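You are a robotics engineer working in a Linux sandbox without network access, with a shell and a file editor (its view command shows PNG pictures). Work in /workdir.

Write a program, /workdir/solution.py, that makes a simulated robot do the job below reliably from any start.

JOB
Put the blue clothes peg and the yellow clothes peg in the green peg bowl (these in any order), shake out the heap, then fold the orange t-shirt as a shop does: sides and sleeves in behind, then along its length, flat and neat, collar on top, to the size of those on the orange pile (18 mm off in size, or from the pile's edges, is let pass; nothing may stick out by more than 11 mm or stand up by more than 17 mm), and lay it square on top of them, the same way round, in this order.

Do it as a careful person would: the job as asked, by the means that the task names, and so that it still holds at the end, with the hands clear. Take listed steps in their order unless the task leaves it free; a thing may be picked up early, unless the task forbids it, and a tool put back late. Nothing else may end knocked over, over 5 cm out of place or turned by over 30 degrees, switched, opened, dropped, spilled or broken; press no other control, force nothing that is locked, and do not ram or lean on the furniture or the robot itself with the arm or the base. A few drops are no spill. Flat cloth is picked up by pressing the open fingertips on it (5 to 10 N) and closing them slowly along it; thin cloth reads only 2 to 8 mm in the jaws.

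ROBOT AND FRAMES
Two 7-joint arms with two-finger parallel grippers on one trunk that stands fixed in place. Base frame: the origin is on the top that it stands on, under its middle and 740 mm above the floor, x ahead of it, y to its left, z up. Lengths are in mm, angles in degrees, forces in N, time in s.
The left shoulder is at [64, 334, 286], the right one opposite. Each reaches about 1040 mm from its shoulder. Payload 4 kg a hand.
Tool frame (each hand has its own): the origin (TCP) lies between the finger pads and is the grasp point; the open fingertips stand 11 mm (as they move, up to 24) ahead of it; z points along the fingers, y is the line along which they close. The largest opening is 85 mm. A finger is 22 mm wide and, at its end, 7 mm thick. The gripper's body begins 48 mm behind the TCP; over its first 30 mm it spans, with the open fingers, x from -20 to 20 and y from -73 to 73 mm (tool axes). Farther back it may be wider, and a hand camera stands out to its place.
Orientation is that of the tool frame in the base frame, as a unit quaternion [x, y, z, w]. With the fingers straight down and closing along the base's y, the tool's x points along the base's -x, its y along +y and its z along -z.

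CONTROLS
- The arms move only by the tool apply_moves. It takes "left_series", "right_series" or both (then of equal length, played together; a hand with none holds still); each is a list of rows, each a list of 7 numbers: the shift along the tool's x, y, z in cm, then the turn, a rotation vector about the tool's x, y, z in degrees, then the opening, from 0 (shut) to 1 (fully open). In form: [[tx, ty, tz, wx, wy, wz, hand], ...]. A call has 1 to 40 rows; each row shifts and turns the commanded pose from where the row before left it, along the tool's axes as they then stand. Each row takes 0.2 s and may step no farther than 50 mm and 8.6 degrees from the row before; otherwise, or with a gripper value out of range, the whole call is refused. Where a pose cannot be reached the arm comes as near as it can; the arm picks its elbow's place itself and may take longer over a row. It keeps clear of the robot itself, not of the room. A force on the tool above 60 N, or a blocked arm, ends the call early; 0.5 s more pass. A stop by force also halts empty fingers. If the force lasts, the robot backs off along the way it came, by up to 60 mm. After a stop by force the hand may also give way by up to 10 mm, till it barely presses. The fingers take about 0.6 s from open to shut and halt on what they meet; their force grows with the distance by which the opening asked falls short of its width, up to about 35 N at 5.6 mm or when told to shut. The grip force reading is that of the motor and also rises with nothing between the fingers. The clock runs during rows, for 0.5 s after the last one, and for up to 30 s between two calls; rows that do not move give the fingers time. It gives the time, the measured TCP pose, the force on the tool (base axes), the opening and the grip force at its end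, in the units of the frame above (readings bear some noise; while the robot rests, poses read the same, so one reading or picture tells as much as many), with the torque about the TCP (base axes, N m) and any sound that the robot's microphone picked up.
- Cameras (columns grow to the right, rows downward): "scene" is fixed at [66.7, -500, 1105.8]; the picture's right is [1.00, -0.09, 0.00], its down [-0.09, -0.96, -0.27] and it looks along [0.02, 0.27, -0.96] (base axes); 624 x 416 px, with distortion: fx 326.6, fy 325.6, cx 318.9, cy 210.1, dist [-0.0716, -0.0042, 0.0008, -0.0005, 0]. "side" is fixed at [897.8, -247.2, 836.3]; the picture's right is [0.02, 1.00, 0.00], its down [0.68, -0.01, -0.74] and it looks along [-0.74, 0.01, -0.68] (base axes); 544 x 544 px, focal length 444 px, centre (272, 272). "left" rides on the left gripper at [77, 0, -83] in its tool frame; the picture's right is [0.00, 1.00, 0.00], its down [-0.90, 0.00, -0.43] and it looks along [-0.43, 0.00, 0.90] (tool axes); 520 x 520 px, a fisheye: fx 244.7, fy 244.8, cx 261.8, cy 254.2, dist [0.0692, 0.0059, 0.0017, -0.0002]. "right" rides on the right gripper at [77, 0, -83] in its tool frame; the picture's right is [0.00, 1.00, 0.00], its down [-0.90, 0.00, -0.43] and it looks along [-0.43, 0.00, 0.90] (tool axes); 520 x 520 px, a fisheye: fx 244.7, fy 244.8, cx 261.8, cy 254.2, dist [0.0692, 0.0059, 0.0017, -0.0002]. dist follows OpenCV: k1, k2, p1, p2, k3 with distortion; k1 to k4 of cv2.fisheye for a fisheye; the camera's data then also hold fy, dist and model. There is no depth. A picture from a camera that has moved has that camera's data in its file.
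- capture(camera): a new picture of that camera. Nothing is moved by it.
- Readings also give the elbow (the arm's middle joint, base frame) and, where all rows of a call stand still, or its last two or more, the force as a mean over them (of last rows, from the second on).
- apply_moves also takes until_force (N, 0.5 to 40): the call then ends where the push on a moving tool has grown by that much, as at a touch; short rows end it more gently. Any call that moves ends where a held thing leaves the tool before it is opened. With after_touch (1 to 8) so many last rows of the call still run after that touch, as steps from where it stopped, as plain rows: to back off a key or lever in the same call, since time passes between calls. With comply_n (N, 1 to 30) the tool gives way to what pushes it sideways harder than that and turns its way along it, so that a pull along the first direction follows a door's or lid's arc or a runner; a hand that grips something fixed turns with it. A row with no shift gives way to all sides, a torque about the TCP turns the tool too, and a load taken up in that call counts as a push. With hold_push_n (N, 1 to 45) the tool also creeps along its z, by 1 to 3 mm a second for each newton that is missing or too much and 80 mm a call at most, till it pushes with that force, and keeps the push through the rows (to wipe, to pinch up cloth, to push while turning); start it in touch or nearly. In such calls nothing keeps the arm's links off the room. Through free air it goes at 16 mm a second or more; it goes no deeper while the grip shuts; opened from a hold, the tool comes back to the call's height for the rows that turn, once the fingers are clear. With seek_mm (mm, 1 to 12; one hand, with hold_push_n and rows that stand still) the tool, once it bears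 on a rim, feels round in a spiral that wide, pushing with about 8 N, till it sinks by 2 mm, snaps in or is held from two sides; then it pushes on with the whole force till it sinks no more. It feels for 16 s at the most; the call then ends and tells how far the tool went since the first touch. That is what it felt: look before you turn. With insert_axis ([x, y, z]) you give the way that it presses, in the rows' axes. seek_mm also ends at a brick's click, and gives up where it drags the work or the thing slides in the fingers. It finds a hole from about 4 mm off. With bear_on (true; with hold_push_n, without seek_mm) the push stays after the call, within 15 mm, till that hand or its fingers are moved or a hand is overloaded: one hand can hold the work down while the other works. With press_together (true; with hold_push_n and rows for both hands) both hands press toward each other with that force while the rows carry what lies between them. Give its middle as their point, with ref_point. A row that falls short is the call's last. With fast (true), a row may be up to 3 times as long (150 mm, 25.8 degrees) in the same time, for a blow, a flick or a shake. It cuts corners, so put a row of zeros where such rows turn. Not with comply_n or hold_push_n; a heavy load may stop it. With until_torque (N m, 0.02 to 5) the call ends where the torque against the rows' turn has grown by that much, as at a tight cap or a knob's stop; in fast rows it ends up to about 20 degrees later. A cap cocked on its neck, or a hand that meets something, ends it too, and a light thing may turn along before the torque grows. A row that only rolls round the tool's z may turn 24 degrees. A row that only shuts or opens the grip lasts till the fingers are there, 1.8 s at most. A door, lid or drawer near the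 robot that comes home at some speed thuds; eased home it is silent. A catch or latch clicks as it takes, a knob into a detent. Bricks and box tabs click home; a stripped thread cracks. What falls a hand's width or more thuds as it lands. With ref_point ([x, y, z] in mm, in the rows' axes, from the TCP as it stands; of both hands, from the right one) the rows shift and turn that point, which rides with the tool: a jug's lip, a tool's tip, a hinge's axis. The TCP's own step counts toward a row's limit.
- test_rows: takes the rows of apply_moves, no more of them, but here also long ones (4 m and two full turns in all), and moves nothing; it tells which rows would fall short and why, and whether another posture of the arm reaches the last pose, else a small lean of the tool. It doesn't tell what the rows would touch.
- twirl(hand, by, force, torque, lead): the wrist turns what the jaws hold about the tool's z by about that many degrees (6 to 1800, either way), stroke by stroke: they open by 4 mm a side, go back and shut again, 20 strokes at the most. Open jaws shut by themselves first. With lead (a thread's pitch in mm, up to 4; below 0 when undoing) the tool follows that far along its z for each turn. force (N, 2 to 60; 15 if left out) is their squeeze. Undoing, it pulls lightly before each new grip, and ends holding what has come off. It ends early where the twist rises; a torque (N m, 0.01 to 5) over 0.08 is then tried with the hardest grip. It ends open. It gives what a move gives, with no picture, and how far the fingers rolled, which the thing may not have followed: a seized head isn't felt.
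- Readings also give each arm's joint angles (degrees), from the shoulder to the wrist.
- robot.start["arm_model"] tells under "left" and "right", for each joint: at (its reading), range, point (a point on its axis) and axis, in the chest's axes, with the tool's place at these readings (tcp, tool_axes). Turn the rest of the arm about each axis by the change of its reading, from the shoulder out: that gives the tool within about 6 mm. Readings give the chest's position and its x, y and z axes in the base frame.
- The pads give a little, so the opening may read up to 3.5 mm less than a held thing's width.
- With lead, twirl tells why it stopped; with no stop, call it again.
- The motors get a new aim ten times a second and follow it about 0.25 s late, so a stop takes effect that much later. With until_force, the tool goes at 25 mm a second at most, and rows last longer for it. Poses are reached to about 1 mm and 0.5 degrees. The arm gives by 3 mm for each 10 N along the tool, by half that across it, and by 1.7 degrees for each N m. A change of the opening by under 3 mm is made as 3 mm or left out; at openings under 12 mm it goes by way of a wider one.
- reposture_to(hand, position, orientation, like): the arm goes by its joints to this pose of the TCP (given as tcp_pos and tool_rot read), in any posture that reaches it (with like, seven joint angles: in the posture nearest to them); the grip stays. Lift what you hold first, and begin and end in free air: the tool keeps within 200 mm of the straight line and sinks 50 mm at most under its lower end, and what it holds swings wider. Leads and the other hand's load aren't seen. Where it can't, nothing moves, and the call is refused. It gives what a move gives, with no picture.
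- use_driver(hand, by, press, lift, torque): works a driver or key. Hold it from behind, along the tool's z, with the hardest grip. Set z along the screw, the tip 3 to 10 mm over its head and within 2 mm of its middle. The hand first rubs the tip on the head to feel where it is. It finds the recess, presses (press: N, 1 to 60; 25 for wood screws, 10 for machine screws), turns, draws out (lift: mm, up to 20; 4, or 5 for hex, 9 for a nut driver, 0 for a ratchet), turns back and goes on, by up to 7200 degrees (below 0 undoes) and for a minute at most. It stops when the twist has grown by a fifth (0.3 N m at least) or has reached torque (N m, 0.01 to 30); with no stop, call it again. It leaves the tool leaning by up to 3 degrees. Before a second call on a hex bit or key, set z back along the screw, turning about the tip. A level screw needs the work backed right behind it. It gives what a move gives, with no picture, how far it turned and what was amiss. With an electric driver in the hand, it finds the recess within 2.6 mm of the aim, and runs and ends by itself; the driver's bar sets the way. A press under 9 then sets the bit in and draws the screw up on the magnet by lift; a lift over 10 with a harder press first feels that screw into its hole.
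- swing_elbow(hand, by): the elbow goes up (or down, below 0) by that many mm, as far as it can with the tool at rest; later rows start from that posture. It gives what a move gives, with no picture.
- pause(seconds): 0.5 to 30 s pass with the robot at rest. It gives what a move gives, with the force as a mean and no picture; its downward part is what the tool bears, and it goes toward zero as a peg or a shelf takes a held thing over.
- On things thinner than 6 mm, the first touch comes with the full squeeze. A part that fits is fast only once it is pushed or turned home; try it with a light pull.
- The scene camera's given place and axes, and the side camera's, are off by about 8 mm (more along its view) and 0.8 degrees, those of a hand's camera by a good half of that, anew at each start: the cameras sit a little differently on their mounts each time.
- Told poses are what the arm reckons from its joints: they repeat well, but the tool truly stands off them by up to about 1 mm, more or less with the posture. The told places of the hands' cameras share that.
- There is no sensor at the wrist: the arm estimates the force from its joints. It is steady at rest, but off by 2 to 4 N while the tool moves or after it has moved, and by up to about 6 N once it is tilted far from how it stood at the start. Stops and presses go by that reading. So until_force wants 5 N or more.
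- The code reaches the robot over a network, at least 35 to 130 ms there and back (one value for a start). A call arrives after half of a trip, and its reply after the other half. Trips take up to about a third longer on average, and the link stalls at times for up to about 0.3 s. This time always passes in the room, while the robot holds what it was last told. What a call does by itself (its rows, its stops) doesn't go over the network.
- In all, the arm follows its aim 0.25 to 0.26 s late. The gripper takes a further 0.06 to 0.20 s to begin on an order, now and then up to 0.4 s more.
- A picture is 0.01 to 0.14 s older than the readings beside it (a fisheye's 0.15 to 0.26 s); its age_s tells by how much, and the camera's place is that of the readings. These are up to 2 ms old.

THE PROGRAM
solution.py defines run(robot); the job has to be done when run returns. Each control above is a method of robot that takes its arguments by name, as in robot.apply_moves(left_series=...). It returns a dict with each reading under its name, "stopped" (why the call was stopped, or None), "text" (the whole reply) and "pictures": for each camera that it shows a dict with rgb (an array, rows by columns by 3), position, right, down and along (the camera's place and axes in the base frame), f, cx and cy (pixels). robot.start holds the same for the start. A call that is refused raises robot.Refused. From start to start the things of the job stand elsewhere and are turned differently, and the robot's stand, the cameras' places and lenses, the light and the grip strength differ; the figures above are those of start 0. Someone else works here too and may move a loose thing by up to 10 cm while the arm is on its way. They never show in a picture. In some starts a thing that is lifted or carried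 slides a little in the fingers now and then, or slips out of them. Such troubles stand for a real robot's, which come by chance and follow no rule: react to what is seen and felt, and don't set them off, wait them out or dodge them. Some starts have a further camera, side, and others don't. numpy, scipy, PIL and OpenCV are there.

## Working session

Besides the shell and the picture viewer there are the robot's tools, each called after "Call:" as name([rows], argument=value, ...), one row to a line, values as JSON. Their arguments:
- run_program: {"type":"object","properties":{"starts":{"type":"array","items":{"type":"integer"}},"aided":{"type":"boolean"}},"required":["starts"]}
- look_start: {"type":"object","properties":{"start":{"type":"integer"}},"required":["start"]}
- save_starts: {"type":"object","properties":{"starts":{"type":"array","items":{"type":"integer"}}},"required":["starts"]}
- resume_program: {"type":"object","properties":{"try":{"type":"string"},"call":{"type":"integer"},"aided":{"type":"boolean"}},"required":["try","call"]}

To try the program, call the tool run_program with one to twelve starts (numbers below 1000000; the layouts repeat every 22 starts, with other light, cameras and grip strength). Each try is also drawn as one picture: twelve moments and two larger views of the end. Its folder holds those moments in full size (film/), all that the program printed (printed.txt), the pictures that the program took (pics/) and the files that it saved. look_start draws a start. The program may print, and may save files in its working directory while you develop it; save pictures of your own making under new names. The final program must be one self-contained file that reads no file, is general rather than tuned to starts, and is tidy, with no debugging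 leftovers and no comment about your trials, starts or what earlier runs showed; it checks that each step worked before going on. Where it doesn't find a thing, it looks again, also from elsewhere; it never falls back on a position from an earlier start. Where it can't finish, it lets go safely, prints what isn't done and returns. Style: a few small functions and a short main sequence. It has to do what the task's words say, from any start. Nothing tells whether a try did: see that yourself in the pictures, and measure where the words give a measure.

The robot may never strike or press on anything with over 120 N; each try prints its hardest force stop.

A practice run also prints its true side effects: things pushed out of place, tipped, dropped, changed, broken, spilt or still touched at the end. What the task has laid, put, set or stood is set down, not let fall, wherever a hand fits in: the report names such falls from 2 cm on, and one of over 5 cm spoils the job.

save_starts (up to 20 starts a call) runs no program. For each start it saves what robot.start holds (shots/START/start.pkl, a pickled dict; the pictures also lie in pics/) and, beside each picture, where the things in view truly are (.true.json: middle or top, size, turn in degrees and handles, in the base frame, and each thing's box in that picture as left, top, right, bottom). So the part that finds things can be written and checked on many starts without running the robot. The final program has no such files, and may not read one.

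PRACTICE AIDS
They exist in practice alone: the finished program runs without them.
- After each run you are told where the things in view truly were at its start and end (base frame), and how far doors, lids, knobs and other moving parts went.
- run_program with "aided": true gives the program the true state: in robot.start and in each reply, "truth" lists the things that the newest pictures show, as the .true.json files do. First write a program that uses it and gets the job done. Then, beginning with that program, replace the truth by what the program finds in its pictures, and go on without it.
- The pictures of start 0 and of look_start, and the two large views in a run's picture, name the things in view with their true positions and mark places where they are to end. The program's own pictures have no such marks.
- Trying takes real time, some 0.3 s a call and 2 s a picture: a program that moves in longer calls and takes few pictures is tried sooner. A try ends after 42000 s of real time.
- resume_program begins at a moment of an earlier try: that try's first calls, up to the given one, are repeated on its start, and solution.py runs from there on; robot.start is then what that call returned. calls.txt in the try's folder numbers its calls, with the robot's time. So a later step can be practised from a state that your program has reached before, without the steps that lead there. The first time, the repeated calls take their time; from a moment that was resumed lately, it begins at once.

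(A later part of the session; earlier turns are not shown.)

```bash
cd /workdir && cat src/a_motion.py src/b_rig.py src/c_eyes.py
```

```text
from collections import namedtuple
from contextlib import suppress

import cv2
import numpy as np
from scipy import ndimage, optimize
from scipy.spatial.transform import Rotation

HANDS = ("left", "right")
OTHER = {"left": "right", "right": "left"}
SIDE = {"left": 1, "right": -1}
UP = np.array([0.0, 0.0, 1.0])
JAWS = 85.0
CAMERA = 77.0
WRIST = 310.0


class Setback(Exception):
    """A step did not work out."""


# ---------------------------------------------------------------- geometry

def vec(*parts):
    return np.array(parts, float)


def unit(v):
    return np.asarray(v, float) / np.linalg.norm(v)


def at(point, z):
    return vec(point[0], point[1], z)


def heading(v):
    return np.degrees(np.arctan2(v[1], v[0]))


def wrapped(angle):
    return (angle + 180) % 360 - 180


def toward(angle):
    return vec(np.cos(np.radians(angle)), np.sin(np.radians(angle)), 0)


def turn(axis, angle):
    return Rotation.from_rotvec(unit(axis) * np.radians(angle)).as_matrix()


def aim(azimuth, elevation, roll=0.0):
    """Tool axes with the fingers pointing this way; without roll the camera is on top."""
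    level = np.column_stack([UP, vec(0, -1, 0), vec(1, 0, 0)])
    return turn(UP, azimuth) @ turn(vec(0, -1, 0), elevation) @ level @ turn(UP, roll)


def tip_reach(opening):
    """How far the fingertips stand ahead of the TCP."""
    return np.interp(opening, [0, 25, 38, 51, 68, 85], [24.4, 24.1, 23.1, 21.2, 17.4, 11.4])


# ---------------------------------------------------------------- arms

Step = namedtuple("Step", "pos rot opening rows", defaults=(None, None, None, 1))


def touching(point, height, rot, opening=0.0, rows=1):
    """The step that brings the fingertips over a point."""
    return Step(at(point, height) - rot[:, 2] * tip_reach(opening), rot, opening, rows)


def filled(way, start):
    """The way with all that its steps leave out taken from the step before."""
    steps = [start]
    for step in way:
        steps.append(Step(*[old if new is None else new for old, new in zip(steps[-1], step)]))
    return steps[1:]


def sampled(way, parts=8):
    """Positions and axes at even parts of each leg of a way."""
    share = np.arange(1, parts + 1)[:, None] / parts
    pos, rot = [way[0].pos[None]], [way[0].rot[None]]
    for a, b in zip(way, way[1:]):
        pos.append(a.pos + share * (b.pos - a.pos))
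        rot.append(a.rot @ Rotation.from_rotvec(share * Rotation.from_matrix(a.rot.T @ b.rot).as_rotvec()).as_matrix())
    return np.concatenate(pos), np.concatenate(rot)


class Chain:
    """Kinematics of one arm, for many postures at once."""

    HAND_BALLS = np.array([[0, 0, -240], [0, 0, -170], [0, 0, -110], [0, 40, -65], [0, -40, -65],
                           [77, 0, -88], [55, 25, -165], [55, -25, -165], [0, 0, 0]], float)
    RADII = np.array([48, 48, 48, 48, 44, 42, 42, 42, 42, 44, 42, 24, 24, 34, 24, 24, 24], float)

    def __init__(self, model, chest):
        self.rest = np.radians(model["at"])
        self.low, self.high = np.radians(model["range"]).T
        self.points = np.array(model["point"]) + chest
        self.axes = np.array([unit(a) for a in model["axis"]])
        self.tcp = np.array(model["tcp"]) + chest
        self.tool = Rotation.from_matrix(np.array(model["tool_axes"]).T).as_matrix()
        self.cross = np.array([np.cross(np.eye(3), a) for a in self.axes])
        self.foot = at(self.points[0], 0)

    def place(self, q):
        """TCP, tool axes, joint points and joint axes."""
        change = (q - self.rest)[..., None, None]
        turns = np.eye(3) + np.sin(change) * self.cross + (1 - np.cos(change)) * (self.cross @ self.cross)
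        rot, shift = np.eye(3)[None], np.zeros((len(q), 3))
        points, axes = np.empty((2, len(q), 7, 3))
        for i in range(7):
            points[:, i], axes[:, i] = rot @ self.points[i] + shift, rot @ self.axes[i]
            rot = rot @ turns[:, i]
            shift = points[:, i] - rot @ self.points[i]
        return rot @ self.tcp + shift, rot @ self.tool, points, axes

    def solve(self, q, pos, rot, rounds):
        """Least joint motion to a pose, as the arm itself does it, and what is left over in mm."""
        for _ in range(rounds):
            tcp, tool, points, axes = self.place(q)
            miss = np.hstack([(pos - tcp) / 300, Rotation.from_matrix(rot @ tool.swapaxes(1, 2)).as_rotvec()])
            jac = np.concatenate([np.cross(axes, tcp[:, None] - points) / 300, axes], 2)
            step = (jac @ np.linalg.solve(jac.swapaxes(1, 2) @ jac + 5e-4 * np.eye(6), miss[..., None]))[..., 0]
            step /= np.maximum(1, 2 * np.abs(step).max(1, keepdims=True))
            q = np.clip(q + step, self.low, self.high)
        return q, 300 * np.linalg.norm(miss, axis=1)

    def balls(self, q):
        """Middles of the balls that cover the arm."""
        tcp, tool, points, _ = self.place(q)
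        share = np.arange(1, 5)[:, None] / 4
        links = [points[:, a, None] + share * (points[:, b, None] - points[:, a, None]) for a, b in ((1, 3), (3, 5))]
        return np.concatenate(links + [tcp[:, None] + self.HAND_BALLS @ tool.swapaxes(1, 2)], 1)

    def strain(self, tip, fingers):
        """How far the arm is from ease with the fingertips here, for each of these directions of the fingers."""
        wrist = tip - fingers * (WRIST + 20) - self.points[1]
        span, out = np.linalg.norm(wrist, axis=1), np.linalg.norm(wrist[:, :2], axis=1)
        upper, fore = np.linalg.norm(self.points[[3, 5]] - self.points[[1, 3]], axis=1)
        slope = np.arctan2(wrist[:, 2], out) - np.arccos(np.clip((span ** 2 + fore ** 2 - upper ** 2) / (2 * span * fore), -1, 1))
        forearm = np.c_[wrist[:, :2] * (np.cos(slope) / out)[:, None], np.sin(slope)]
        bend = np.degrees(np.arccos((forearm * fingers).sum(1).clip(-1, 1)))
        return (np.maximum([span - 695, 275 - span, 220 - out, 3 * (bend - 98)], 0) ** 2).sum(0)

    def eased(self, step):
        """The step with the tool leant about its tip as far as the arm needs it; low down the jaws stay nearly level."""
        tip = step.pos + step.rot[:, 2] * tip_reach(step.opening)
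        leans, awry = np.mgrid[-60:61:4, -60:61:4, :1].reshape(3, -1).T, 0
        if tip[2] < 80:
            level, awry = np.mgrid[-30:31, -4:5:4].reshape(2, -1)
            leans = np.outer(level, step.rot[:, 1]) + np.outer(awry, np.cross(UP, step.rot[:, 1]))
        turns = Rotation.from_rotvec(np.radians(leans))
        costs = (leans ** 2).sum(1) / 4 + 45 * awry ** 2 + self.strain(tip, turns.apply(step.rot[:, 2]))
        lean = turns[costs.argmin()].as_matrix()
        return step._replace(pos=tip + lean @ (step.pos - tip), rot=lean @ step.rot)

    def postures(self, pos, rot):
        """Postures with the elbow up that reach a pose."""
        bearing = np.radians(heading(pos - WRIST * rot[:, 2] - self.foot)) * self.axes[0, 2]
        seeds = [[bearing + swing, 0.6, swing * 1.2, 1.6, twist, bend, roll]
                 for swing in (-0.7, -0.35, 0, 0.35, 0.7) for twist, bend in ((0, 0.9), (0, -0.9)) for roll in (-2, 0, 2)]
        q, miss = self.solve(np.array(seeds), pos, rot, 16)
        return q[miss < 1]


Plan = namedtuple("Plan", "merit room way posture track")


class Rig:
    """Both arms: readings, planning of postures and moves."""

    def __init__(self, robot):
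        self.robot, self.state = robot, robot.start
        chest = vec(*robot.start["chest position"])
        self.chain = {h: Chain(robot.start["arm_model"][h], chest) for h in HANDS}
        self.asked = {h: self.opening(h) for h in HANDS}
        self.posts = {"mast": (vec(0, 0), 25, 2000), "mast foot": (vec(30, 0), 45, 110),
                      "room behind the left shoulder": (vec(-20, 700), 260, 2000)}
        self.walls = []

    def pos(self, hand):
        return vec(*self.state[hand + "_tcp_pos"])

    def rot(self, hand):
        return Rotation.from_quat(self.state[hand + "_tool_rot"]).as_matrix()

    def opening(self, hand):
        return self.state[hand + "_opening"]

    def force(self, hand):
        return vec(*self.state[hand + "_contact_force"])

    def joints(self, hand):
        return np.radians([self.state[hand + "_joint angles"]])

    def here(self, hand):
        return Step(self.pos(hand), self.rot(hand), self.asked[hand])

    def tip(self, hand):
        return self.pos(hand) + self.rot(hand)[:, 2] * tip_reach(self.opening(hand))

    def holds(self, hand):
        return self.asked[hand] < 12 and self.opening(hand) > self.asked[hand] + 0.6

    def wait(self, seconds):
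        self.state = self.robot.pause(seconds=seconds)

    def move(self, ways, pace=48.0, **options):
        """Plays the hands' ways together, leg by leg, at `pace` mm a row at most."""
        count = max(len(way) for way in ways.values())
        ways = {h: filled([Step()] + way + [Step()] * (count - len(way)), self.here(h)) for h, way in ways.items()}
        series = {h: [] for h in ways}
        for i in range(count):
            legs = {h: (w[i], w[i + 1], Rotation.from_matrix(w[i].rot.T @ w[i + 1].rot).as_rotvec()) for h, w in ways.items()}
            rows = int(np.ceil(max(max(np.linalg.norm(b.pos - a.pos) / pace, b.rows,
                                       np.degrees(np.linalg.norm(spin)) / max(8.4, pace / 5.9)) for a, b, spin in legs.values())))
            for h, (a, b, spin) in legs.items():
                for k in range(rows):
                    axes = a.rot @ Rotation.from_rotvec(spin * k / rows).as_matrix()
                    opening = np.clip((a.opening + (b.opening - a.opening) * (k + 1) / rows) / JAWS, 0, 1)
                    series[h].append(np.r_[(b.pos - a.pos) @ axes / rows / 10, np.degrees(spin) / rows, opening].tolist())
        for first in range(0, len(series[h]), 40):
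            part = {h: rows[first:first + 40] for h, rows in series.items()}
            fast = {"fast": True} if pace > 50 else {}
            self.state = self.robot.apply_moves(**{h + "_series": rows for h, rows in part.items()}, **options, **fast)
            self.asked.update({h: rows[-1][6] * JAWS for h, rows in part.items()})
            if self.state["stopped"]:
                return False
        return all(np.linalg.norm(self.pos(h) - way[-1].pos) < 15 for h, way in ways.items())

    def go(self, ways, pace=48.0):
        if not self.move(ways, pace):
            raise Setback(self.state["stopped"] or "a move fell short")

    def room(self, hand, q, others):
        """How well postures keep off joint limits and obstacles: below 0 they do not, 1 is ample."""
        chain = self.chain[hand]
        balls = chain.balls(q)
        gaps = [balls[..., 2] + np.where(np.arange(len(Chain.RADII)) < 16, 12, 99)]
        for centre, radius, height in [*self.posts.values(), (self.chain[OTHER[hand]].foot[:2], 55, 335)]:
            gaps.append(np.hypot(np.maximum(np.linalg.norm(balls[..., :2] - centre, axis=2) - radius, 0),
                                 np.maximum(balls[..., 2] - height, 0)))
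        own = np.hypot(np.linalg.norm(balls[..., :2] - chain.foot[:2], axis=2), np.maximum(balls[..., 2] - 286, 0)) - 52
        gaps.append(np.where(np.arange(len(Chain.RADII)) > 5, own, 999))
        gaps += [(balls - point) @ normal for point, normal in self.walls]
        if others is not None:
            gaps.append((np.linalg.norm(balls[:, :, None] - others, axis=3) - Chain.RADII).min(2))
        clear = (np.min(gaps, 0) - Chain.RADII).min(1)
        slack = np.degrees(np.minimum(q - chain.low, chain.high - q)) / vec(25, 15, 25, 8, 25, 12, 20)
        return np.minimum((clear - 10) / 40, slack.min(1) - 0.1), balls

    def trace(self, hand, q, ways, others=None):
        """Follows one way for each posture: the least room on it, the last postures and the balls all along."""
        cache = {id(way): way for way in ways}
        cache = {key: sampled(way) for key, way in cache.items()}
        pos, rot = (np.stack([cache[id(way)][k] for way in ways], 1) for k in (0, 1))
        least, track = np.ones(len(q)), []
        for k in range(len(pos)):
            q, miss = self.chain[hand].solve(q, pos[k], rot[k], 3)
            room, balls = self.room(hand, q, None if others is None else others[min(k, len(others) - 1)])
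            least = np.minimum(least, np.where(miss > 6, -miss / 20, room))
            track.append(balls)
        return least, q, np.stack(track, 1)

    def mind_elbows(self, ways):
        """Raises an elbow that has drifted, where the arm gets through these ways better for it."""
        ways = {h: [self.here(h)] + way for h, way in ways.items()}
        tracks = {h: self.trace(h, self.joints(h), [way])[2][0] for h, way in ways.items()}
        for hand, way in ways.items():
            q = np.r_[self.joints(hand), self.chain[hand].postures(way[0].pos, way[0].rot)]
            raised = np.argmin(4 * np.abs(q[:, 2]) + np.abs(q - q[0])[:, 4:].max(1))
            now, then = self.trace(hand, q[[0, raised]], [way, way], tracks.get(OTHER[hand]))[0]
            if now < min(0, then - 0.3):
                with suppress(self.robot.Refused):
                    self.state = self.robot.swing_elbow(hand=hand, by=150)

    def standing(self, hand):
        return self.chain[hand].balls(self.joints(hand))

    def body(self, camera):
        """Balls (x, y, z, radius) that cover what this camera may see of the robot."""
        balls = [vec(0, 0, 50, 85)]
        for hand in HANDS:
            balls += [vec(*self.chain[hand].foot[:2], z, 58) for z in range(20, 320, 55)]
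            if hand != camera:
                balls += [*np.c_[self.standing(hand)[0], 1.6 * Chain.RADII], vec(*self.pos(hand), 35 + self.opening(hand) / 2)]
        return np.array(balls)

    def plan(self, hand, ways, others=None):
        """The best of several ways (earlier ones are preferred) and the posture to begin it in."""
        ways = [[self.chain[hand].eased(step) for step in filled(way, self.here(hand))] for way in ways]
        starts = [self.chain[hand].postures(way[0].pos, way[0].rot) for way in ways]
        which = np.concatenate([np.full(len(q), i) for i, q in enumerate(starts)]).astype(int)
        if not len(which):
            return Plan(-99, -99, ways[0], None, None)
        starts = np.concatenate(starts)
        room, ends, track = self.trace(hand, starts, [ways[i] for i in which], others)
        awkward = (np.abs(starts[:, 2]) + np.abs(ends[:, 2])) / 8 + np.abs(starts - self.joints(hand)).max(1) / 12
        merit = room + 2 * np.minimum(room, 0.25) - awkward - 0.4 * which / len(ways)
        best = merit.argmax()
        return Plan(merit[best], room[best], ways[which[best]], starts[best], track[best])

    def enter(self, hand, plan, others=None):
        """Brings the hand to the first pose of a plan, straight if that leaves it room; returns the track ahead of it."""
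        first = plan.way[0]
        room, q, _ = self.trace(hand, self.joints(hand), [[self.here(hand), first]], self.standing(OTHER[hand]))
        rest = self.trace(hand, q, [plan.way], others)[0]
        if min(room[0], rest[0]) < min(plan.room - 0.03, 0.6) or np.abs(q - plan.posture)[0, :3].max() > 0.6:
            try:
                self.state = self.robot.reposture_to(hand=hand, position=first.pos.tolist(), like=np.degrees(plan.posture).tolist(),
                                                     orientation=Rotation.from_matrix(first.rot).as_quat().tolist())
            except self.robot.Refused:
                if room[0] < -0.1:
                    raise Setback(f"the {hand} arm finds no way")
        self.go({hand: [first]})
        return self.trace(hand, self.joints(hand), [plan.way])[2][0]

    def begin(self, plans):
        """Goes to the beginnings of these plans and returns the rest of their ways."""
        if min(plan.room for plan in plans.values()) < -0.12:
            raise Setback("a place is out of reach")
        free = {h: self.room(h, plan.posture[None], self.standing(OTHER[h]))[0][0] for h, plan in plans.items()}
        order = sorted(plans, key=free.get, reverse=True)
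        if len(plans) > 1 and free[order[0]] < min(0.3, plans[order[0]].room - 0.05):
            self.stand_aside(order[1])
        tracks = {hand: plan.track for hand, plan in plans.items()}
        for hand in order:
            tracks[hand] = self.enter(hand, plans[hand], tracks.get(OTHER[hand]))
        return {hand: plan.way[1:] for hand, plan in plans.items()}

    def aside(self, hand):
        """A plan that takes this hand out of the other's way."""
        return self.plan(hand, [[Step(at(self.chain[hand].foot + 320 * toward(15 * SIDE[hand]), 400), aim(15 * SIDE[hand], -90))]])

    def stand_aside(self, hand):
        self.enter(hand, self.aside(hand))

    def one(self, ways, hands=HANDS):
        """Begins the best of these ways with the hand that suits it; returns that hand and the rest of the way."""
        plans = {h: self.plan(h, ways, self.aside(OTHER[h]).track) for h in hands}
        hand = max(plans, key=lambda h: plans[h].merit)
        plan = plans[hand]
        if self.trace(hand, plan.posture[None], [plan.way], self.standing(OTHER[hand]))[0][0] < plan.room - 0.01:
            self.stand_aside(OTHER[hand])
        return hand, self.begin({hand: plan})[hand]

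    def pair(self, choices):
        """Plans for both hands, to be played together, from the ways that each has to choose from."""
        plans = {"left": self.plan("left", choices["left"])}
        for hand in ("right", "left", "right"):
            plans[hand] = self.plan(hand, choices[hand], plans[OTHER[hand]].track)
            if not -0.7 < plans[hand].room < 0.7:
                break
        return plans

    def both(self, options):
        """Begins the first of these pairs of choices that leaves ample room, else the best one."""
        best = None
        for rank, choices in enumerate(options):
            plans = self.pair(choices)
            merit = min(plan.merit for plan in plans.values()) - 0.03 * rank
            if best is None or merit > best[0]:
                best = merit, plans
            if merit > 0.7:
                break
        return self.begin(best[1])


def open_hands(rig, hands):
    for hand in hands:
        above = Step(at(rig.pos(hand), max(rig.pos(hand)[2], 230)), rig.rot(hand), 50)
        rig.move({hand: [Step(opening=max(rig.asked[hand], 30), rows=3), rig.chain[hand].eased(above)]})


# ---------------------------------------------------------------- cameras

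CELL = 2.0
GRID = np.stack(np.meshgrid(np.arange(-220, 860, CELL), np.arange(-1000, 760, CELL), indexing="ij"), -1)


def blur(image, size):
    return cv2.GaussianBlur(image.astype(np.float32), (0, 0), size / CELL)


def grown(mask, by):
    """The mask widened by so many mm, or narrowed if that is below 0."""
    if by < 0:
        return ~grown(~mask, -by)
    return cv2.distanceTransform((~mask).astype(np.uint8), cv2.DIST_L2, 5) <= by / CELL


def near(point, radius):
    return np.linalg.norm(GRID - point[:2], axis=2) < radius


def area(mask):
    return mask.sum() * CELL ** 2


def blobs(mask, least):
    """The connected parts of at least this area, the largest first."""
    labels = ndimage.label(mask)[0]
    sizes = np.bincount(labels.ravel())[1:] * CELL ** 2
    return [labels == i + 1 for i in np.argsort(-sizes)[:8] if sizes[i] >= least]


class View:
    """A picture (a hand's without its fingers), to be seen from straight above on the cells of GRID."""

    def __init__(self, picture, camera, mounts, body):
        self.picture, self.camera, self.mounts, self.body = picture, camera, mounts, body
        self.rgb = picture["rgb"][:int(picture["cy"]) + 22 if camera in HANDS else None].astype(np.float32)
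        self.wood = self.wood_tint()

    def pose(self, error=None):
        """The camera's place and axes, with the error of its mount taken out."""
        error = self.mounts[self.camera] if error is None else error
        axes = np.array([self.picture[name] for name in ("right", "down", "along")])
        return self.picture["position"] + error[:3] @ axes, Rotation.from_rotvec(np.radians(error[3:])).as_matrix() @ axes

    def pixels(self, points):
        lens = self.picture
        origin, axes = self.pose()
        x, y, z = np.moveaxis(((points - origin) @ axes.T).astype(np.float32), -1, 0)
        k, spread = [float(v) for v in lens.get("dist", [0] * 5)], np.hypot(x, y) + 1e-6
        angle = np.arctan2(spread, z)
        if lens.get("model") == "fisheye":
            scale = angle * np.polyval(k[::-1] + [1], angle ** 2) / spread
        else:
            scale = np.polyval([k[4], k[1], k[0], 1], np.tan(np.minimum(angle, 1)) ** 2) / np.maximum(z, 1)
        return [np.where(angle < 1.02, centre + focal * scale * offset, -9).astype(np.float32)
                for centre, focal, offset in ((lens["cx"], lens["f"], x), (lens["cy"], lens.get("fy", lens["f"]), y))]

    def hidden(self, points):
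        """Which points lie behind the robot's own body."""
        rays, balls = points - self.picture["position"], self.body[:, :3] - self.picture["position"]
        along = rays @ balls.T / np.linalg.norm(rays, axis=2, keepdims=True)
        return (along > np.sqrt(np.maximum((balls ** 2).sum(1) - self.body[:, 3] ** 2, 0))).any(2)

    def top(self, height):
        """Log colours on the plane at this height, and which cells are in sight."""
        points = np.dstack([GRID, np.full(GRID.shape[:2], height)])
        column, row = self.pixels(points)
        inside = (column > 0) & (column < self.rgb.shape[1] - 1) & (row > 0) & (row < len(self.rgb) - 1)
        hidden = self.hidden(points[2::4, 2::4]).repeat(4, 0).repeat(4, 1)
        return np.log(cv2.remap(self.rgb, column, row, cv2.INTER_LINEAR) + 4), inside & ~hidden

    def wood_tint(self):
        """The table's tint in this picture: the commonest one before the robot, unless that is the cloth's."""
        colour, seen = self.top(0)
        tints = -np.diff(colour[seen & (np.abs(GRID - (200, -150)) < (200, 600)).all(2)])
        counts = ndimage.gaussian_filter(np.histogram2d(*tints.T, bins=200, range=[(-1, 1)] * 2)[0], (3, 5))
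        score = counts + 0.8 * np.roll(counts, (-37, -13), (0, 1))
        peak = vec(*np.unravel_index(score.argmax(), score.shape)) / 100 - 1
        alike = (np.abs(tints - peak) < (0.11, 0.25)).all(1)
        return np.median(tints[alike], 0) if alike.any() else peak

    def tints(self, height):
        """Redness (across the range of the wood's own tints), yellowness and log colours; NaN out of sight."""
        colour, seen = self.top(height)
        colour[~seen] = np.nan
        red, yellow = np.moveaxis(-np.diff(colour) - self.wood, 2, 0)
        return red - 0.42 * yellow, yellow, colour


def grain(view):
    """The pattern of the bare table, and where it is seen."""
    red, yellow, _ = view.tints(0)
    red, yellow = blur(np.nan_to_num(red, nan=1), 4), blur(np.nan_to_num(yellow), 3)
    return yellow, (np.abs(red) < 0.07) & (np.abs(yellow) < 0.2)


def matches(first, second, half=18, slack=14):
    """Pairs of places at which two patterns show the same patch."""
    free = grown(first[1] & second[1], -CELL * (half + 10))
    pairs, wide = [], half + slack
    for i, j in np.argwhere(free[wide:-wide:half, wide:-wide:half]) * half + wide:
        fit = cv2.matchTemplate(second[0][i - wide:i + wide + 1, j - wide:j + wide + 1],
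                                first[0][i - half:i + half + 1, j - half:j + half + 1], cv2.TM_CCOEFF_NORMED)
        peak = np.maximum(fit - fit.max() + 0.03, 0)
        if fit.max() > 0.9 and peak[1:-1, 1:-1].sum() > 0.999 * peak.sum():
            pairs.append([GRID[i, j], GRID[i, j] + (vec(*ndimage.center_of_mass(peak)) - slack) * CELL])
    return np.array(pairs).reshape(-1, 2, 2)


def mount_errors(views):
    """How each camera sits on its mount (mm, degrees), such that all views agree on the table's pattern."""
    cameras = sorted({view.camera for view in views})
    spread = np.array([vec(5, 5, 6, 0.5, 0.5, 0.5) * (1 if camera in HANDS else 2) for camera in cameras])
    grains, links = [grain(view) for view in views], []
    for a, b in zip(*np.triu_indices(len(views), 1)):
        pairs = matches(grains[a], grains[b])
        links.append([(view, (np.c_[places, np.zeros(len(places))] - view.pose()[0]) @ view.pose()[1].T)
                      for view, places in ((views[a], pairs[:, 0]), (views[b], pairs[:, 1]))])

    def errors(guess):
        return dict(zip(cameras, guess.reshape(-1, 6) * spread))

    def landing(view, rays, guess):
        origin, axes = view.pose(errors(guess)[view.camera])
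        rays = rays @ axes
        return origin[:2] - rays[:, :2] * origin[2] / rays[:, 2:]

    def misses(guess):
        return np.concatenate([guess] + [(landing(*a, guess) - landing(*b, guess)).ravel() / 2 for a, b in links])

    return errors(optimize.least_squares(misses, np.zeros(spread.size), loss="soft_l1").x)
```

```bash
cd /workdir && cat src/d_find.py src/e_pegs.py src/f_cloth.py
```

```text
# ---------------------------------------------------------------- finding things

COLOURS = {
    "blue": lambda red, yellow: yellow < -0.36,
    "yellow": lambda red, yellow: (yellow > -0.04) & (red < -0.08) & (red + 0.42 * yellow > -0.18),
    "green": lambda red, yellow: (red + 0.42 * yellow < -0.26) & (yellow > -0.08),
    "tan": lambda red, yellow: (np.abs(red) < 0.045) & (yellow > -0.03) & (yellow < 0.2),
}


class Box(namedtuple("Box", "middle axis size")):
    """A rectangle: its middle, the heading of its first side and the lengths of its sides."""

    def point(self, along, across):
        return self.middle + along * toward(self.axis) + across * toward(self.axis + 90)

    def local(self, points):
        return (points[..., :2] - self.middle[:2]) @ turn(UP, self.axis)[:2, :2]

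    def holds(self, points, margin=0.0):
        return (np.abs(self.local(points)) < self.size / 2 + margin).all(-1)


def boxed(mask, axis=0.0, height=0.0):
    """The least rectangle round a mask, with the first side nearest to this heading."""
    middle, size, angle = cv2.minAreaRect(GRID[mask].astype(np.float32))
    quarters = round((axis - angle) / 90)
    return Box(at(middle, height), angle + 90 * quarters, np.roll(size, quarters) + CELL)


def agreed(sightings):
    """Of pairs (mask, in sight): the cells that are in the mask wherever they are in sight."""
    masks, seen = np.array(sightings).swapaxes(0, 1)
    return masks.any(0) & ~(seen & ~masks).any(0)


def coloured(views, name, height):
    tints = [view.tints(height)[:2] for view in views]
    return agreed([(COLOURS[name](blur(red, 1.5), blur(yellow, 1.5)), np.isfinite(blur(red, 1.5))) for red, yellow in tints])


def fabric(view, height):
    """Where this view shows orange cloth with its print, what is in sight, and the print alone."""
    red, yellow, colour = view.tints(height)
    orange, seen = blur(np.nan_to_num(red), 1.5) > 0.16, np.isfinite(blur(red, 1.5))
    gaps = ndimage.label(seen & ~orange)[0]
    holes = (np.bincount(gaps.ravel())[gaps] * CELL ** 2 < 12000) & grown(orange, 40)
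    shade = blur(np.where(orange, np.nan_to_num(colour[..., 0]), 0), 20) / (blur(orange, 20) + 1e-6)
    return orange | holes, seen, holes & (colour[..., 2] + view.wood.sum() > shade + 0.1)


def cloth(views, height):
    """Where cloth lies; the scene camera counts only where no hand sees."""
    sightings = [fabric(view, height)[:2] for view in views]
    close = np.any([seen for view, (_, seen) in zip(views, sightings) if view.camera in HANDS], 0)
    return agreed([(mask, seen if view.camera in HANDS else seen & ~close) for view, (mask, seen) in zip(views, sightings)])


def find_table(views):
    """The table's top, as far to the left as the work goes; its axis points from the wall to the front edge."""
    parts = blobs(grown(grown(grown(coloured(views, "tan", 0), -4), 54), -50) & (GRID[..., 1] < 440), 2e5)
    if not parts:
        raise Setback("the table is not in sight")
    return min((boxed(parts[0], axis) for axis in (-30, 30)), key=lambda box: box.size[0])


def crossing(origins, points):
    """The place nearest to the rays from these origins through these points."""
    across = [np.eye(3) - np.outer(unit(p - o), unit(p - o)) for o, p in zip(origins, points)]
    return np.linalg.solve(sum(across), sum(a @ o for a, o in zip(across, origins)))


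def squared(mask, axis, height):
    """The rectangle that follows the middle parts of the four sides of a rounded mask."""
    box = boxed(mask, axis, height)
    rim = box.local(GRID[mask & grown(~mask, CELL)])
    lines = []
    for i, sign in ((0, 1), (0, -1), (1, 1), (1, -1)):
        side = rim[(sign * rim[:, i] > 0.25 * box.size[i]) & (np.abs(rim[:, 1 - i]) < 0.38 * box.size[1 - i])]
        lines.append(np.polyfit(side[:, 1 - i], side[:, i], 1))
    slopes, ends = np.array(lines).T
    ends = ends.reshape(2, 2)
    return Box(box.point(*ends.mean(1)), box.axis + np.degrees(slopes @ vec(-1, -1, 1, 1) / 4), ends @ vec(1, -1) + CELL)


def find_pile(views, where):
    """The top of the pile; its axis points from the collar over the print to the fold."""
    for part in blobs(cloth(views, 40) & where, 25000):
        box = boxed(part)
        prints = [(view.pose()[0], white & part) for view in views for _, seen, white in [fabric(view, 40)]
                  if seen[part].mean() > 0.97 and area(white & part) > 1000]
        if area(part) > 0.84 * box.size.prod() and box.size.max() < 300 and len(prints) > 1:
            mark = crossing([origin for origin, _ in prints], [at(GRID[white].mean(0), 40) for _, white in prints])
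            return squared(blobs(cloth(views, mark[2] - 7) & grown(part, 20), 0)[0], heading(mark - box.middle), mark[2])


def find_bowl(views, where):
    for part in blobs(grown(grown(coloured(views, "green", 45) & where, 10), -10), 3000):
        middle, radius = cv2.minEnclosingCircle(GRID[part].astype(np.float32))
        if radius < 80:
            return Box(at(middle, 45), 0, vec(2, 2) * radius)


def find_peg(views, where, colour):
    green = ndimage.binary_fill_holes(coloured(views, "green", 20))
    mask = coloured(views, colour, 20) & where & ~(grown(green, 5) & grown(~green, 5))
    for part in blobs(grown(grown(mask, 4), -4), 350):
        cells = GRID[part]
        axis = heading(np.linalg.eigh(np.cov(cells.T))[1][:, 1])
        low, high = np.percentile(Box(vec(0, 0), axis, None).local(cells), [1, 99], 0)
        if (high - low < (95, 40)).all():
            return Box(turn(UP, axis) @ at((low + high) / 2, 20), axis, high - low)


def find_shirt(views, where):
    """The outline of the loose shirt, and its print as far as that shows."""
    for part in blobs(grown(grown(cloth(views, 4) & where, -3), 3), 12000):
        return ndimage.binary_fill_holes(part), part & np.any([fabric(view, 4)[2] for view in views if view.camera in HANDS], 0)


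def relief(views, box):
    """Points on the surface within a box, at the heights where two views show the same weave."""
    along, across = np.meshgrid(*[np.arange(-side / 2, side / 2, 1.5) for side in box.size])
    places = box.point(along[..., None], across[..., None])

    def weave(view, rise):
        light = np.log(cv2.remap(view.rgb, *view.pixels(places + rise * UP), cv2.INTER_CUBIC).sum(2).clip(1))
        detail = blur(light, 1.6) - blur(light, 6)
        return detail / np.sqrt(blur(detail ** 2, 6) + 1e-9)

    rises = np.arange(-6, 70, 1.5)
    fits = np.array([blur(weave(views[0], rise) * weave(views[1], rise), 14) for rise in rises])
    heights = ndimage.median_filter(rises[fits.argmax(0)][::4, ::4], 5)
    return (places[::4, ::4] + heights[..., None] * UP)[fits.max(0)[::4, ::4] > 0.25]


class Eyes:
    """Takes pictures; at first it learns how the cameras sit and where the table is."""

    def __init__(self, rig):
        self.rig, self.mounts = rig, {camera: np.zeros(6) for camera in HANDS + ("scene",)}
        first = [View(rig.state["pictures"][camera], camera, self.mounts, rig.body(camera)) for camera in self.mounts]
        self.learn_table(first)
        self.latest = self.look_round()
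        self.mounts.update(mount_errors(first[:2] + self.latest))
        self.learn_table(first[:2] + self.latest)

    def learn_table(self, views):
        self.table = find_table(views)
        self.top = self.table.holds(GRID, 10)
        self.rig.walls = [(self.table.point(-self.table.size[0] / 2, 0), toward(self.table.axis))]

    def snap(self, camera):
        return View(self.rig.robot.capture(camera=camera)["pictures"][camera], camera, self.mounts, self.rig.body(camera))

    def lookout(self, hand, spot, apart, height):
        """The way that aims this hand's camera at a spot, from as near above it as the arm comes with ease."""
        foot = self.rig.chain[hand].foot
        way = at(spot, 0) + vec(0, SIDE[hand] * apart / 2, 0) - foot
        reach = np.clip(np.linalg.norm(way), 320, 620)
        slant = np.degrees(np.arctan2((at(spot, 0) - foot) @ unit(way) - reach, height + 80))
        return [Step(at(foot + unit(way) * (reach - CAMERA), height), aim(heading(way), slant - 92))]

    def look(self, spots, apart=0, height=400):
        choices = {hand: [self.lookout(hand, spot, apart, height)] for hand, spot in spots.items()}
        if len(spots) > 1:
            self.rig.both([choices])
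        else:
            self.rig.one(*choices.values(), hands=spots)
        self.rig.wait(0.5)
        return [self.snap(hand) for hand in spots]

    def look_round(self):
        right = self.rig.chain["right"].foot + 350 * toward(self.table.axis - 66)
        return self.look({"left": (380, 200), "right": right}) + [self.snap("scene")] + self.look_at((335, -120))

    def look_at(self, spot):
        """Pictures from both hands, side by side over a spot."""
        return self.look(dict.fromkeys(HANDS, spot), apart=280) + [self.snap("scene")]

    def find(self, name, finder, views):
        """What a finder sees in these views, or else on a new look round."""
        found = finder(views)
        if found is None:
            found = finder(self.look_round())
        if found is None:
            raise Setback(f"the {name} is not in sight")
        return found


# ---------------------------------------------------------------- pegs

def take_peg(rig, eyes, colour, peg):
    """Looks at the peg from close by and grips it across; returns the hand that holds it."""
    rots = [aim(peg.axis + half, -90) for half in (0, 180)]
    hand, way = rig.one([[touching(peg.middle - 50 * rot[:, 0], 150, rot, 36), touching(peg.middle, 12, rot, 36)] for rot in rots])
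    rig.wait(0.5)
    peg = find_peg([eyes.snap(hand)], near(peg.middle, 70), colour)
    if peg is None or peg.size[0] < 55:
        raise Setback(f"the {colour} peg has moved")
    yaw = heading(way[0].rot[:, 0])
    rot = rig.chain[hand].eased(touching(peg.middle, 12, aim(yaw + wrapped(2 * (peg.axis - yaw)) / 2, -90), 36)).rot
    rig.go({hand: [touching(peg.middle, 75, rot, 36), touching(peg.middle, 32, rot, 36, rows=2)]})
    rig.move({hand: [touching(peg.middle, 0, rot, 36)]}, pace=2.5, until_force=6)
    floor = rig.tip(hand)[2]
    rig.go({hand: [touching(peg.middle, floor + 3, rot, 36), Step(opening=10, rows=4), Step(rows=3)]})
    rig.go({hand: [Step(rig.pos(hand) + 140 * UP, rows=5)]})
    if not 11 < rig.opening(hand) < 26:
        raise Setback(f"the {colour} peg is not in the jaws")
    return hand


def lower_into_bowl(rig, eyes, hand, bowl, offset):
    """Sets the held peg down in the bowl, lying along y, this far ahead of the middle."""
    rots = [aim(yaw, -90) for yaw in (-90, 90)]
    for _ in range(3):
        ways = [[touching(bowl.middle - CAMERA * rot[:, 0], 170, rot, 10), touching(bowl.middle, 20, rot, 10)] for rot in rots]
        _, way = rig.one(ways, [hand])
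        rig.wait(0.5)
        before, bowl = bowl, eyes.find("bowl", lambda views: find_bowl(views, eyes.top), [eyes.snap(hand)])
        if np.linalg.norm(bowl.middle - before.middle) < 15:
            break
    spot, rot = bowl.middle + vec(offset, 0, 0), way[0].rot
    rig.go({hand: [touching(spot, 95, rot, 10), touching(spot, 60, rot, 10, rows=2)]})
    rig.move({hand: [touching(spot, 6, rot, 10)]}, pace=2.5, until_force=5)
    rig.go({hand: [Step(rig.pos(hand) + UP, opening=26, rows=3), Step(rows=2), Step(rig.pos(hand) + 60 * UP, rows=4), touching(spot, 170, rot, 26)]})


def stow_peg(rig, eyes, colour, offset):
    """One attempt at a peg; true if it lies in the bowl already."""
    bowl = eyes.find("bowl", lambda views: find_bowl(views, eyes.top), eyes.latest)
    peg = eyes.find(colour + " peg", lambda views: find_peg([v for v in views if v.camera in HANDS], eyes.top, colour), eyes.latest)
    if np.linalg.norm((peg.middle - bowl.middle)[:2]) < bowl.size[0] / 3:
        return True
    hand = take_peg(rig, eyes, colour, peg)
    lower_into_bowl(rig, eyes, hand, bowl, offset)
    eyes.latest = eyes.look({hand: rig.tip(hand)}, height=260)
    return False


def put_back(rig, eyes):
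    """After a setback, sets down a peg that is still held, lifts the hands and looks round."""
    for hand in HANDS:
        if rig.holds(hand):
            rig.move({hand: [touching(rig.tip(hand), 2, rig.rot(hand), rig.asked[hand])]}, pace=5, until_force=5)
    open_hands(rig, HANDS)
    eyes.latest = eyes.look_round()


def stow_pegs(rig, eyes):
    """Goes on until both pegs are seen in the bowl."""
    for _ in range(8):
        try:
            if all(stow_peg(rig, eyes, colour, offset) for colour, offset in (("blue", -13), ("yellow", 13))):
                return
        except Setback as setback:
            print("Taking the peg anew:", setback)
            put_back(rig, eyes)
    raise Setback("a peg does not get into the bowl")


# ---------------------------------------------------------------- board

def board_under(pile, bowl):
    """The least that the board must cover to bear pile and bowl; its axis points to the pile's left."""
    left = max(pile.local(bowl.middle)[1] + bowl.size[0] / 2, pile.size[1] / 2)
    return Box(pile.point(0, (left - pile.size[1] / 2) / 2), pile.axis + 90, vec(left + pile.size[1] / 2, pile.size[0]))


def push_board(rig, board, shift):
    """Sets two fingertips on the table behind the board and slides it along."""
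    ahead, length = unit(shift), np.linalg.norm(shift)
    lengthwise = toward(board.axis) * np.sign(ahead @ toward(board.axis))
    rim = board.middle - (0.6 * ahead + 0.4 * lengthwise) * board.size[0] / 2
    start, end = rim - 65 * ahead, rim + (length - 20) * ahead
    rots = [turn(vec(0, 1, 0), lean) @ aim(heading(ahead) + half, -90) for lean in (0, 3) for half in (0, 180)]
    hand, way = rig.one([[touching(start, 160, rot, JAWS), touching(start, 25, rot, JAWS), touching(start, 6, rot, JAWS),
                          touching(end, 6, rot, JAWS), touching(end - 12 * ahead, 10, rot, JAWS), touching(end - 25 * ahead, 160, rot, JAWS)] for rot in rots])
    rig.go({hand: way[:1]})
    if not rig.move({hand: way[1:2]}, until_force=8):
        raise Setback("there is no room beside the board")
    rig.go({hand: way[2:3]}, pace=20)
    rig.go({hand: way[3:]})


def see_pile(eyes, pile):
    views = eyes.look_at(pile.middle)
    return eyes.find("pile", lambda seen: find_pile(seen, near(pile.middle, 300)), views), views


def slide_board(rig, eyes, pile, goal):
    """Slides the board until the pile stands at the goal; returns the pile as it is seen there."""
    for _ in range(5):
        pile, views = see_pile(eyes, pile)
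        shift = at(goal - pile.middle, 0)
        if abs(shift @ toward(pile.axis + 90)) < 15:
            break
        shift *= 0.6 if np.linalg.norm(shift) > 280 else 1
        bowl = eyes.find("bowl", lambda seen: find_bowl(seen, near(pile.middle, 400)), views)
        push_board(rig, board_under(pile, bowl), shift)
        pile = pile._replace(middle=pile.middle + shift)
    return pile


# ---------------------------------------------------------------- handling cloth

Bar = namedtuple("Bar", "middle height facing half lean splay opening rows", defaults=(0, 0, 0, 1))


def bar_end(bar, side, half_turn):
    """The step for the hand at one end of the line between two pinches; the jaws close across that line."""
    across = toward(bar.facing + 90)
    rot = turn(across, bar.lean) @ turn(toward(bar.facing), -side * bar.splay) @ aim(bar.facing + 90 * side + half_turn, -90)
    return touching(at(bar.middle, 0) + side * bar.half * across, bar.height, rot, bar.opening, bar.rows)


def bar_on(first, second, facing):
    """The bar between two points on the table, facing as nearly this way as it can."""
    turned = (heading(second - first) - facing) % 180 - 90
    return Bar((at(first, 0) + at(second, 0)) / 2, 0, facing + turned, np.linalg.norm(second - first) / 2)


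def descent(bar, opening=40):
    return [bar._replace(height=bar.height + above, opening=opening, rows=rows) for above, rows in ((170, 1), (70, 1), (9, 2), (0, 2))]


def begin_bars(rig, routes):
    return rig.both([{hand: [[bar_end(bar, swap * SIDE[hand], half_turn) for bar in bars] for half_turn in (0, 180)] for hand in HANDS}
                     for bars in routes for swap in (1, -1)])


def part(ways, first, last=None):
    return {hand: way[first:last] for hand, way in ways.items()}


def pinch(rig, ways):
    """Presses the open fingertips on the cloth and closes them; returns the rest of the ways."""
    rig.go(part(ways, 0, 1))
    free = {hand: rig.force(hand)[2] for hand in ways}
    rig.go(part(ways, 1, 2))
    for _ in range(3):
        room = {hand: rig.pos(hand)[2] - way[2].pos[2] - 11 * abs(way[2].rot[2, 0]) for hand, way in ways.items()}
        sink = {hand: min(room[hand] - 0.5, 5, (7 - rig.force(hand)[2] + free[hand]) * 0.6) for hand in ways}
        if max(np.abs(list(sink.values()))) < 2:
            break
        rig.go({hand: [Step(rig.pos(hand) - sink[hand] * UP)] for hand in ways})
    rig.go({hand: [Step(rig.pos(hand) + 2 * UP, opening=0), Step(rows=2)] for hand in ways})
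    return part(ways, 3)


def carry(rig, ways, pace=48.0):
    rig.mind_elbows(ways)
    rig.go(ways, pace)
    if not all(rig.holds(hand) for hand in ways):
        raise Setback("the shirt is not in the jaws")


def shake(rig, hands, swing, times):
    rests = {hand: rig.here(hand) for hand in hands}
    rig.move({hand: [rig.chain[hand].eased(rest._replace(pos=rest.pos + swing)), Step(), rest, Step()] * times + [Step(rows=2)]
              for hand, rest in rests.items()}, pace=145)


def stretch(rig, most):
    """Draws the hands apart until the cloth between them is taut; returns half their distance."""
    line = unit(rig.tip("left") - rig.tip("right"))
    slack = max(most - np.linalg.norm(rig.tip("left") - rig.tip("right")), 0) / 2
    rig.move({hand: [Step(rig.pos(hand) + SIDE[hand] * slack * line)] for hand in HANDS}, pace=5, until_force=5)
    return np.linalg.norm(rig.tip("left") - rig.tip("right")) / 2


def widened(ways, by):
    """Two hands' ways, each so much farther from the other."""
    return {hand: [own._replace(pos=own.pos + by * unit(at(own.pos - other.pos, 0))) for own, other in zip(way, ways[OTHER[hand]])]
            for hand, way in ways.items()}


def letting_go(bar, drift):
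    return [bar._replace(middle=bar.middle + drift, height=bar.height + 5, opening=36, rows=3),
            bar._replace(middle=bar.middle + 2 * drift, height=bar.height + 50, opening=50, rows=2),
            bar._replace(middle=bar.middle + 2 * drift, height=bar.height + 180, opening=50)]
```

```bash
cd /workdir && cat src/g_spread.py
```

```text
# ---------------------------------------------------------------- shaking out

SHIRT = vec(472, 346)


class Bench(namedtuple("Bench", "free hem axis far")):
    """Where the shirt is worked: the free cells, the place and heading for its hem, and how far out it may be flung."""

    def point(self, short):
        return self.hem - short * toward(self.axis)


def extremity(mask, direction):
    """A place to pinch just inside the point that lies farthest this way."""
    cells = GRID[mask]
    return at(cells[np.linalg.norm(cells - cells[np.argmax(cells @ toward(direction)[:2])], axis=1) < 30].mean(0), 0)


def hem_heading(mask):
    """The heading toward the hem, if that shows as a straight edge with square corners."""
    cells, fills = GRID[mask], {}
    for direction in range(0, 360, 3):
        along, across = (cells @ turn(UP, direction)[:2, :2]).T
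        end = across[along > along.max() - 110]
        if np.ptp(end) < 1.1 * SHIRT[1] and np.ptp(along) > 220:
            fills[direction] = len(end) * CELL ** 2 / 110 / max(np.ptp(end), SHIRT[1])
    if max(fills.values(), default=0) > 0.87:
        return max(fills, key=fills.get)


def outline(mask, axis, least=0):
    """The box along the straight sides of the shirt, from the hem to the collar; the outer side may hang out of sight."""
    frame = Box(vec(0, 0, 0), axis, None)
    along, across = frame.local(GRID[mask]).T
    marks = along.min() + np.linspace(0.1, 0.53, 20) * np.ptp(along)
    sides = np.array([np.percentile(across[np.abs(along - mark) < 5], [0, 100]) for mark in marks])
    sides[:, 1] = np.maximum(sides[:, 1], sides[:, 0] + least)
    slope, offset = np.polyfit(marks, sides.mean(1), 1)
    frame = Box(frame.point(0, offset), axis + np.degrees(slope), None)
    along, across = frame.local(GRID[mask]).T
    hem, collar = np.percentile(along[np.abs(across) < 80], [0.1, 99.9])
    return Box(frame.point((hem + collar) / 2, 0), frame.axis, vec(collar - hem, np.median(np.diff(sides))))


def lies_flat(mask, shirt, free):
    """Whether the body shows in its full size, with both shoulders, as far as it lies on the table."""
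    along, across = np.moveaxis(shirt.local(GRID), 2, 0)
    body = shirt.holds(GRID, -12) & (along + 0.45 * np.abs(across) < shirt.size[0] / 2 - 8) & (along < shirt.size[0] / 2 - 25)
    return (np.abs(shirt.size - SHIRT) < 20).all() and area(body & grown(free, -10) & ~mask) < 300


def laying(run, height):
    """Distances from the end, heights and leans of a back swing that lands the low end first, and of the draw after it."""
    return [(run, height, 25), (run + 145, height, 38), (run + 145, height, 38), (run + 145, height - 75, 38),
            (run + 95, height - 175, 35), (45, 45, 5), (0, 12, 0)]


def lay_down(rig, ways):
    carry(rig, part(ways, 0, -5), 149)
    carry(rig, part(ways, -5, -3))
    rig.go(part(ways, -3))


def drawing_out(bench, yaw, run):
    """The way on which one hand lays the hanging shirt out along the table."""
    end, rot = bench.point(30), aim(yaw, -90)
    way = [touching(bench.point(30 + short), z, turn(toward(bench.axis + 90), 1.3 * lean) @ rot) for short, z, lean in laying(run, 630)]
    return way + [touching(end, 18, rot, 36, 3), touching(end, 65, rot, 50, 2), touching(end, 200, rot, 50)]


def trail(rig, bench, point, facing):
    """Lifts the shirt by one pinch, shakes it and draws it out."""
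    bars = descent(Bar(point, point[2], facing, 0), 45) + [Bar(point, point[2] + 200, facing, 0)]
    hand, way = rig.one([[bar_end(bar, 1, half_turn) for bar in bars] + drawing_out(bench, yaw, run)
                         for yaw, run in ((0, 480), (-60, 480), (60, 480), (-60, 250)) for half_turn in (0, 180)])
    ways = pinch(rig, {hand: way})
    carry(rig, part(ways, 0, 2), 70)
    shake(rig, [hand], 90 * UP, 2)
    lay_down(rig, part(ways, 2))


def fling(rig, grip, routes, widest):
    """Lifts the shirt by two pinches to the start of a route, draws it taut, shakes it and lays it behind the hands."""
    def whole(route):
        rise = [Bar(*[a + share * (b - a) for a, b in zip(grip, route[0])])._replace(height=height * route[0].height)
                for share, height in ((0, 0.25), (0.25, 0.6), (0.5, 0.8), (0.75, 0.95))]
        return descent(grip) + rise + route + letting_go(route[-1], 0)

    ways = pinch(rig, begin_bars(rig, [whole(route) for route in routes]))
    carry(rig, part(ways, 0, 5), 70)
    ways = widened(part(ways, 4), stretch(rig, widest) - grip.half - 8)
    rig.go(part(ways, 0, 1))
    shake(rig, HANDS, 70 * unit(routes[0][-1].middle - routes[0][0].middle) + 40 * UP, 2)
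    lay_down(rig, part(ways, 1))


def by_a_corner(rig, bench, mask, variety=0):
    """Takes the corner that points to the nearer arm, or one so many degrees farther round."""
    middle = at(GRID[mask].mean(0), 0)
    foot = rig.chain["left" if middle[1] > 200 else "right"].foot
    handy = mask & grown(bench.free, -30) & near(foot, 760) & ~near(foot, 115) & ~near(vec(0, 0), 190)
    if not handy.any():
        raise Setback("the shirt is out of reach")
    direction = heading(foot - middle) + variety
    trail(rig, bench, extremity(handy, direction), direction - 90)


def by_the_end(rig, bench, mask):
    trail(rig, bench, extremity(mask, bench.axis + 180), bench.axis - 90)


def fling_inward(rig, bench, first, second, drop):
    """Lays the shirt toward the robot, so that what hung lowest, this far below the hands, lies farthest out."""
    grip = bar_on(first, second, 0)
    hang = Bar(vec(bench.far, -330, 0), drop + 70, 0, grip.half, -17)
    run = min(bench.far - 170, 320)
    end = Bar(hang.middle - vec(run, 0, 0), 18, 0, grip.half)
    fling(rig, grip, [[hang, hang._replace(height=drop, rows=2), end._replace(height=max(18, drop - run - 10)), end]], 640)


def by_both_ends(rig, bench, mask):
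    fling_inward(rig, bench, extremity(mask, bench.axis + 180), extremity(mask, bench.axis), 330)


def by_the_sleeves(rig, bench, mask):
    tip = extremity(mask, 0)
    other = max((extremity(mask, direction) for direction in (100, -100)), key=lambda p: np.linalg.norm(p - tip))
    fling_inward(rig, bench, tip, other, 400)


def by_the_hem(rig, bench, mask, turn_over=False):
    """Swings the collar out behind the hands and draws the hem to its place."""
    hem = bench.axis + wrapped(hem_heading(mask) - bench.axis)
    along = GRID @ toward(hem)[:2]
    grip = bar_on(*[extremity(mask & (along > along[mask].max() - 110), hem + side) for side in (40, -40)], hem)
    routes = [[Bar(bench.point(short), z, bench.axis + spin, grip.half, -lean if spin else lean) for short, z, lean in laying(250, 515)]
              for spin in ((180, -180) if turn_over else (0, 180, -180))]
    fling(rig, grip, routes, 420)


def next_hold(bench, mask, flat, done):
    """How to take the shirt up next, given its shape and the holds so far (None after one that failed)."""
    if hem_heading(mask) is not None and [hold for hold in done if hold][-4:].count(by_the_hem) < (4 if flat else 2):
        return by_the_hem
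    if done[-1:] in ([by_a_corner], [by_the_end]):
        return by_both_ends if np.ptp(GRID[mask] @ toward(bench.axis)[:2]) > 495 or done[-2:] == [by_the_end] * 2 else by_the_end
    return by_the_sleeves if done[-1:] == [by_both_ends] else by_a_corner


def see_shirt(eyes, bench):
    views = eyes.look({"left": bench.point(150), "right": bench.point(520)}) + [eyes.snap("scene")]
    return eyes.find("shirt", lambda seen: find_shirt(seen, bench.free), views)


def retrieve(rig, bench):
    """After a setback, lays out on the table what still hangs from a hand."""
    bearers = [hand for hand in HANDS if rig.holds(hand) and rig.tip(hand)[2] > 60][-1:]
    open_hands(rig, [hand for hand in HANDS if hand not in bearers])
    if bearers:
        hand, way = rig.one([drawing_out(bench, yaw, run) for run in (480, 250) for yaw in (0, -90, 90, 180)], bearers)
        lay_down(rig, {hand: way})


def shake_out(rig, eyes, bench):
    """Works the shirt until it lies flat, print up, in its place; returns its outline."""
    done = []
    while len(done) < 24:
        mask, mark = see_shirt(eyes, bench)
        hem = hem_heading(mask)
        shirt = None if hem is None else outline(mask, hem - 180, SHIRT[1])
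        flat = shirt is not None and lies_flat(mask, shirt, bench.free)
        if flat and area(mark) > 800 and abs(hem - bench.axis) < 12 and abs(shirt.local(bench.point(220))[1]) < 40:
            return shirt
        hold = next_hold(bench, mask, flat, done)
        manner = {by_a_corner: [150 * done.count(hold)], by_the_hem: [flat and area(mark) <= 800]}.get(hold, [])
        done.append(hold)
        try:
            hold(rig, bench, mask, *manner)
        except Setback as setback:
            print("Taking the shirt anew:", setback)
            done.append(None)
            retrieve(rig, bench)
    raise Setback("the shirt does not come to lie flat")
```

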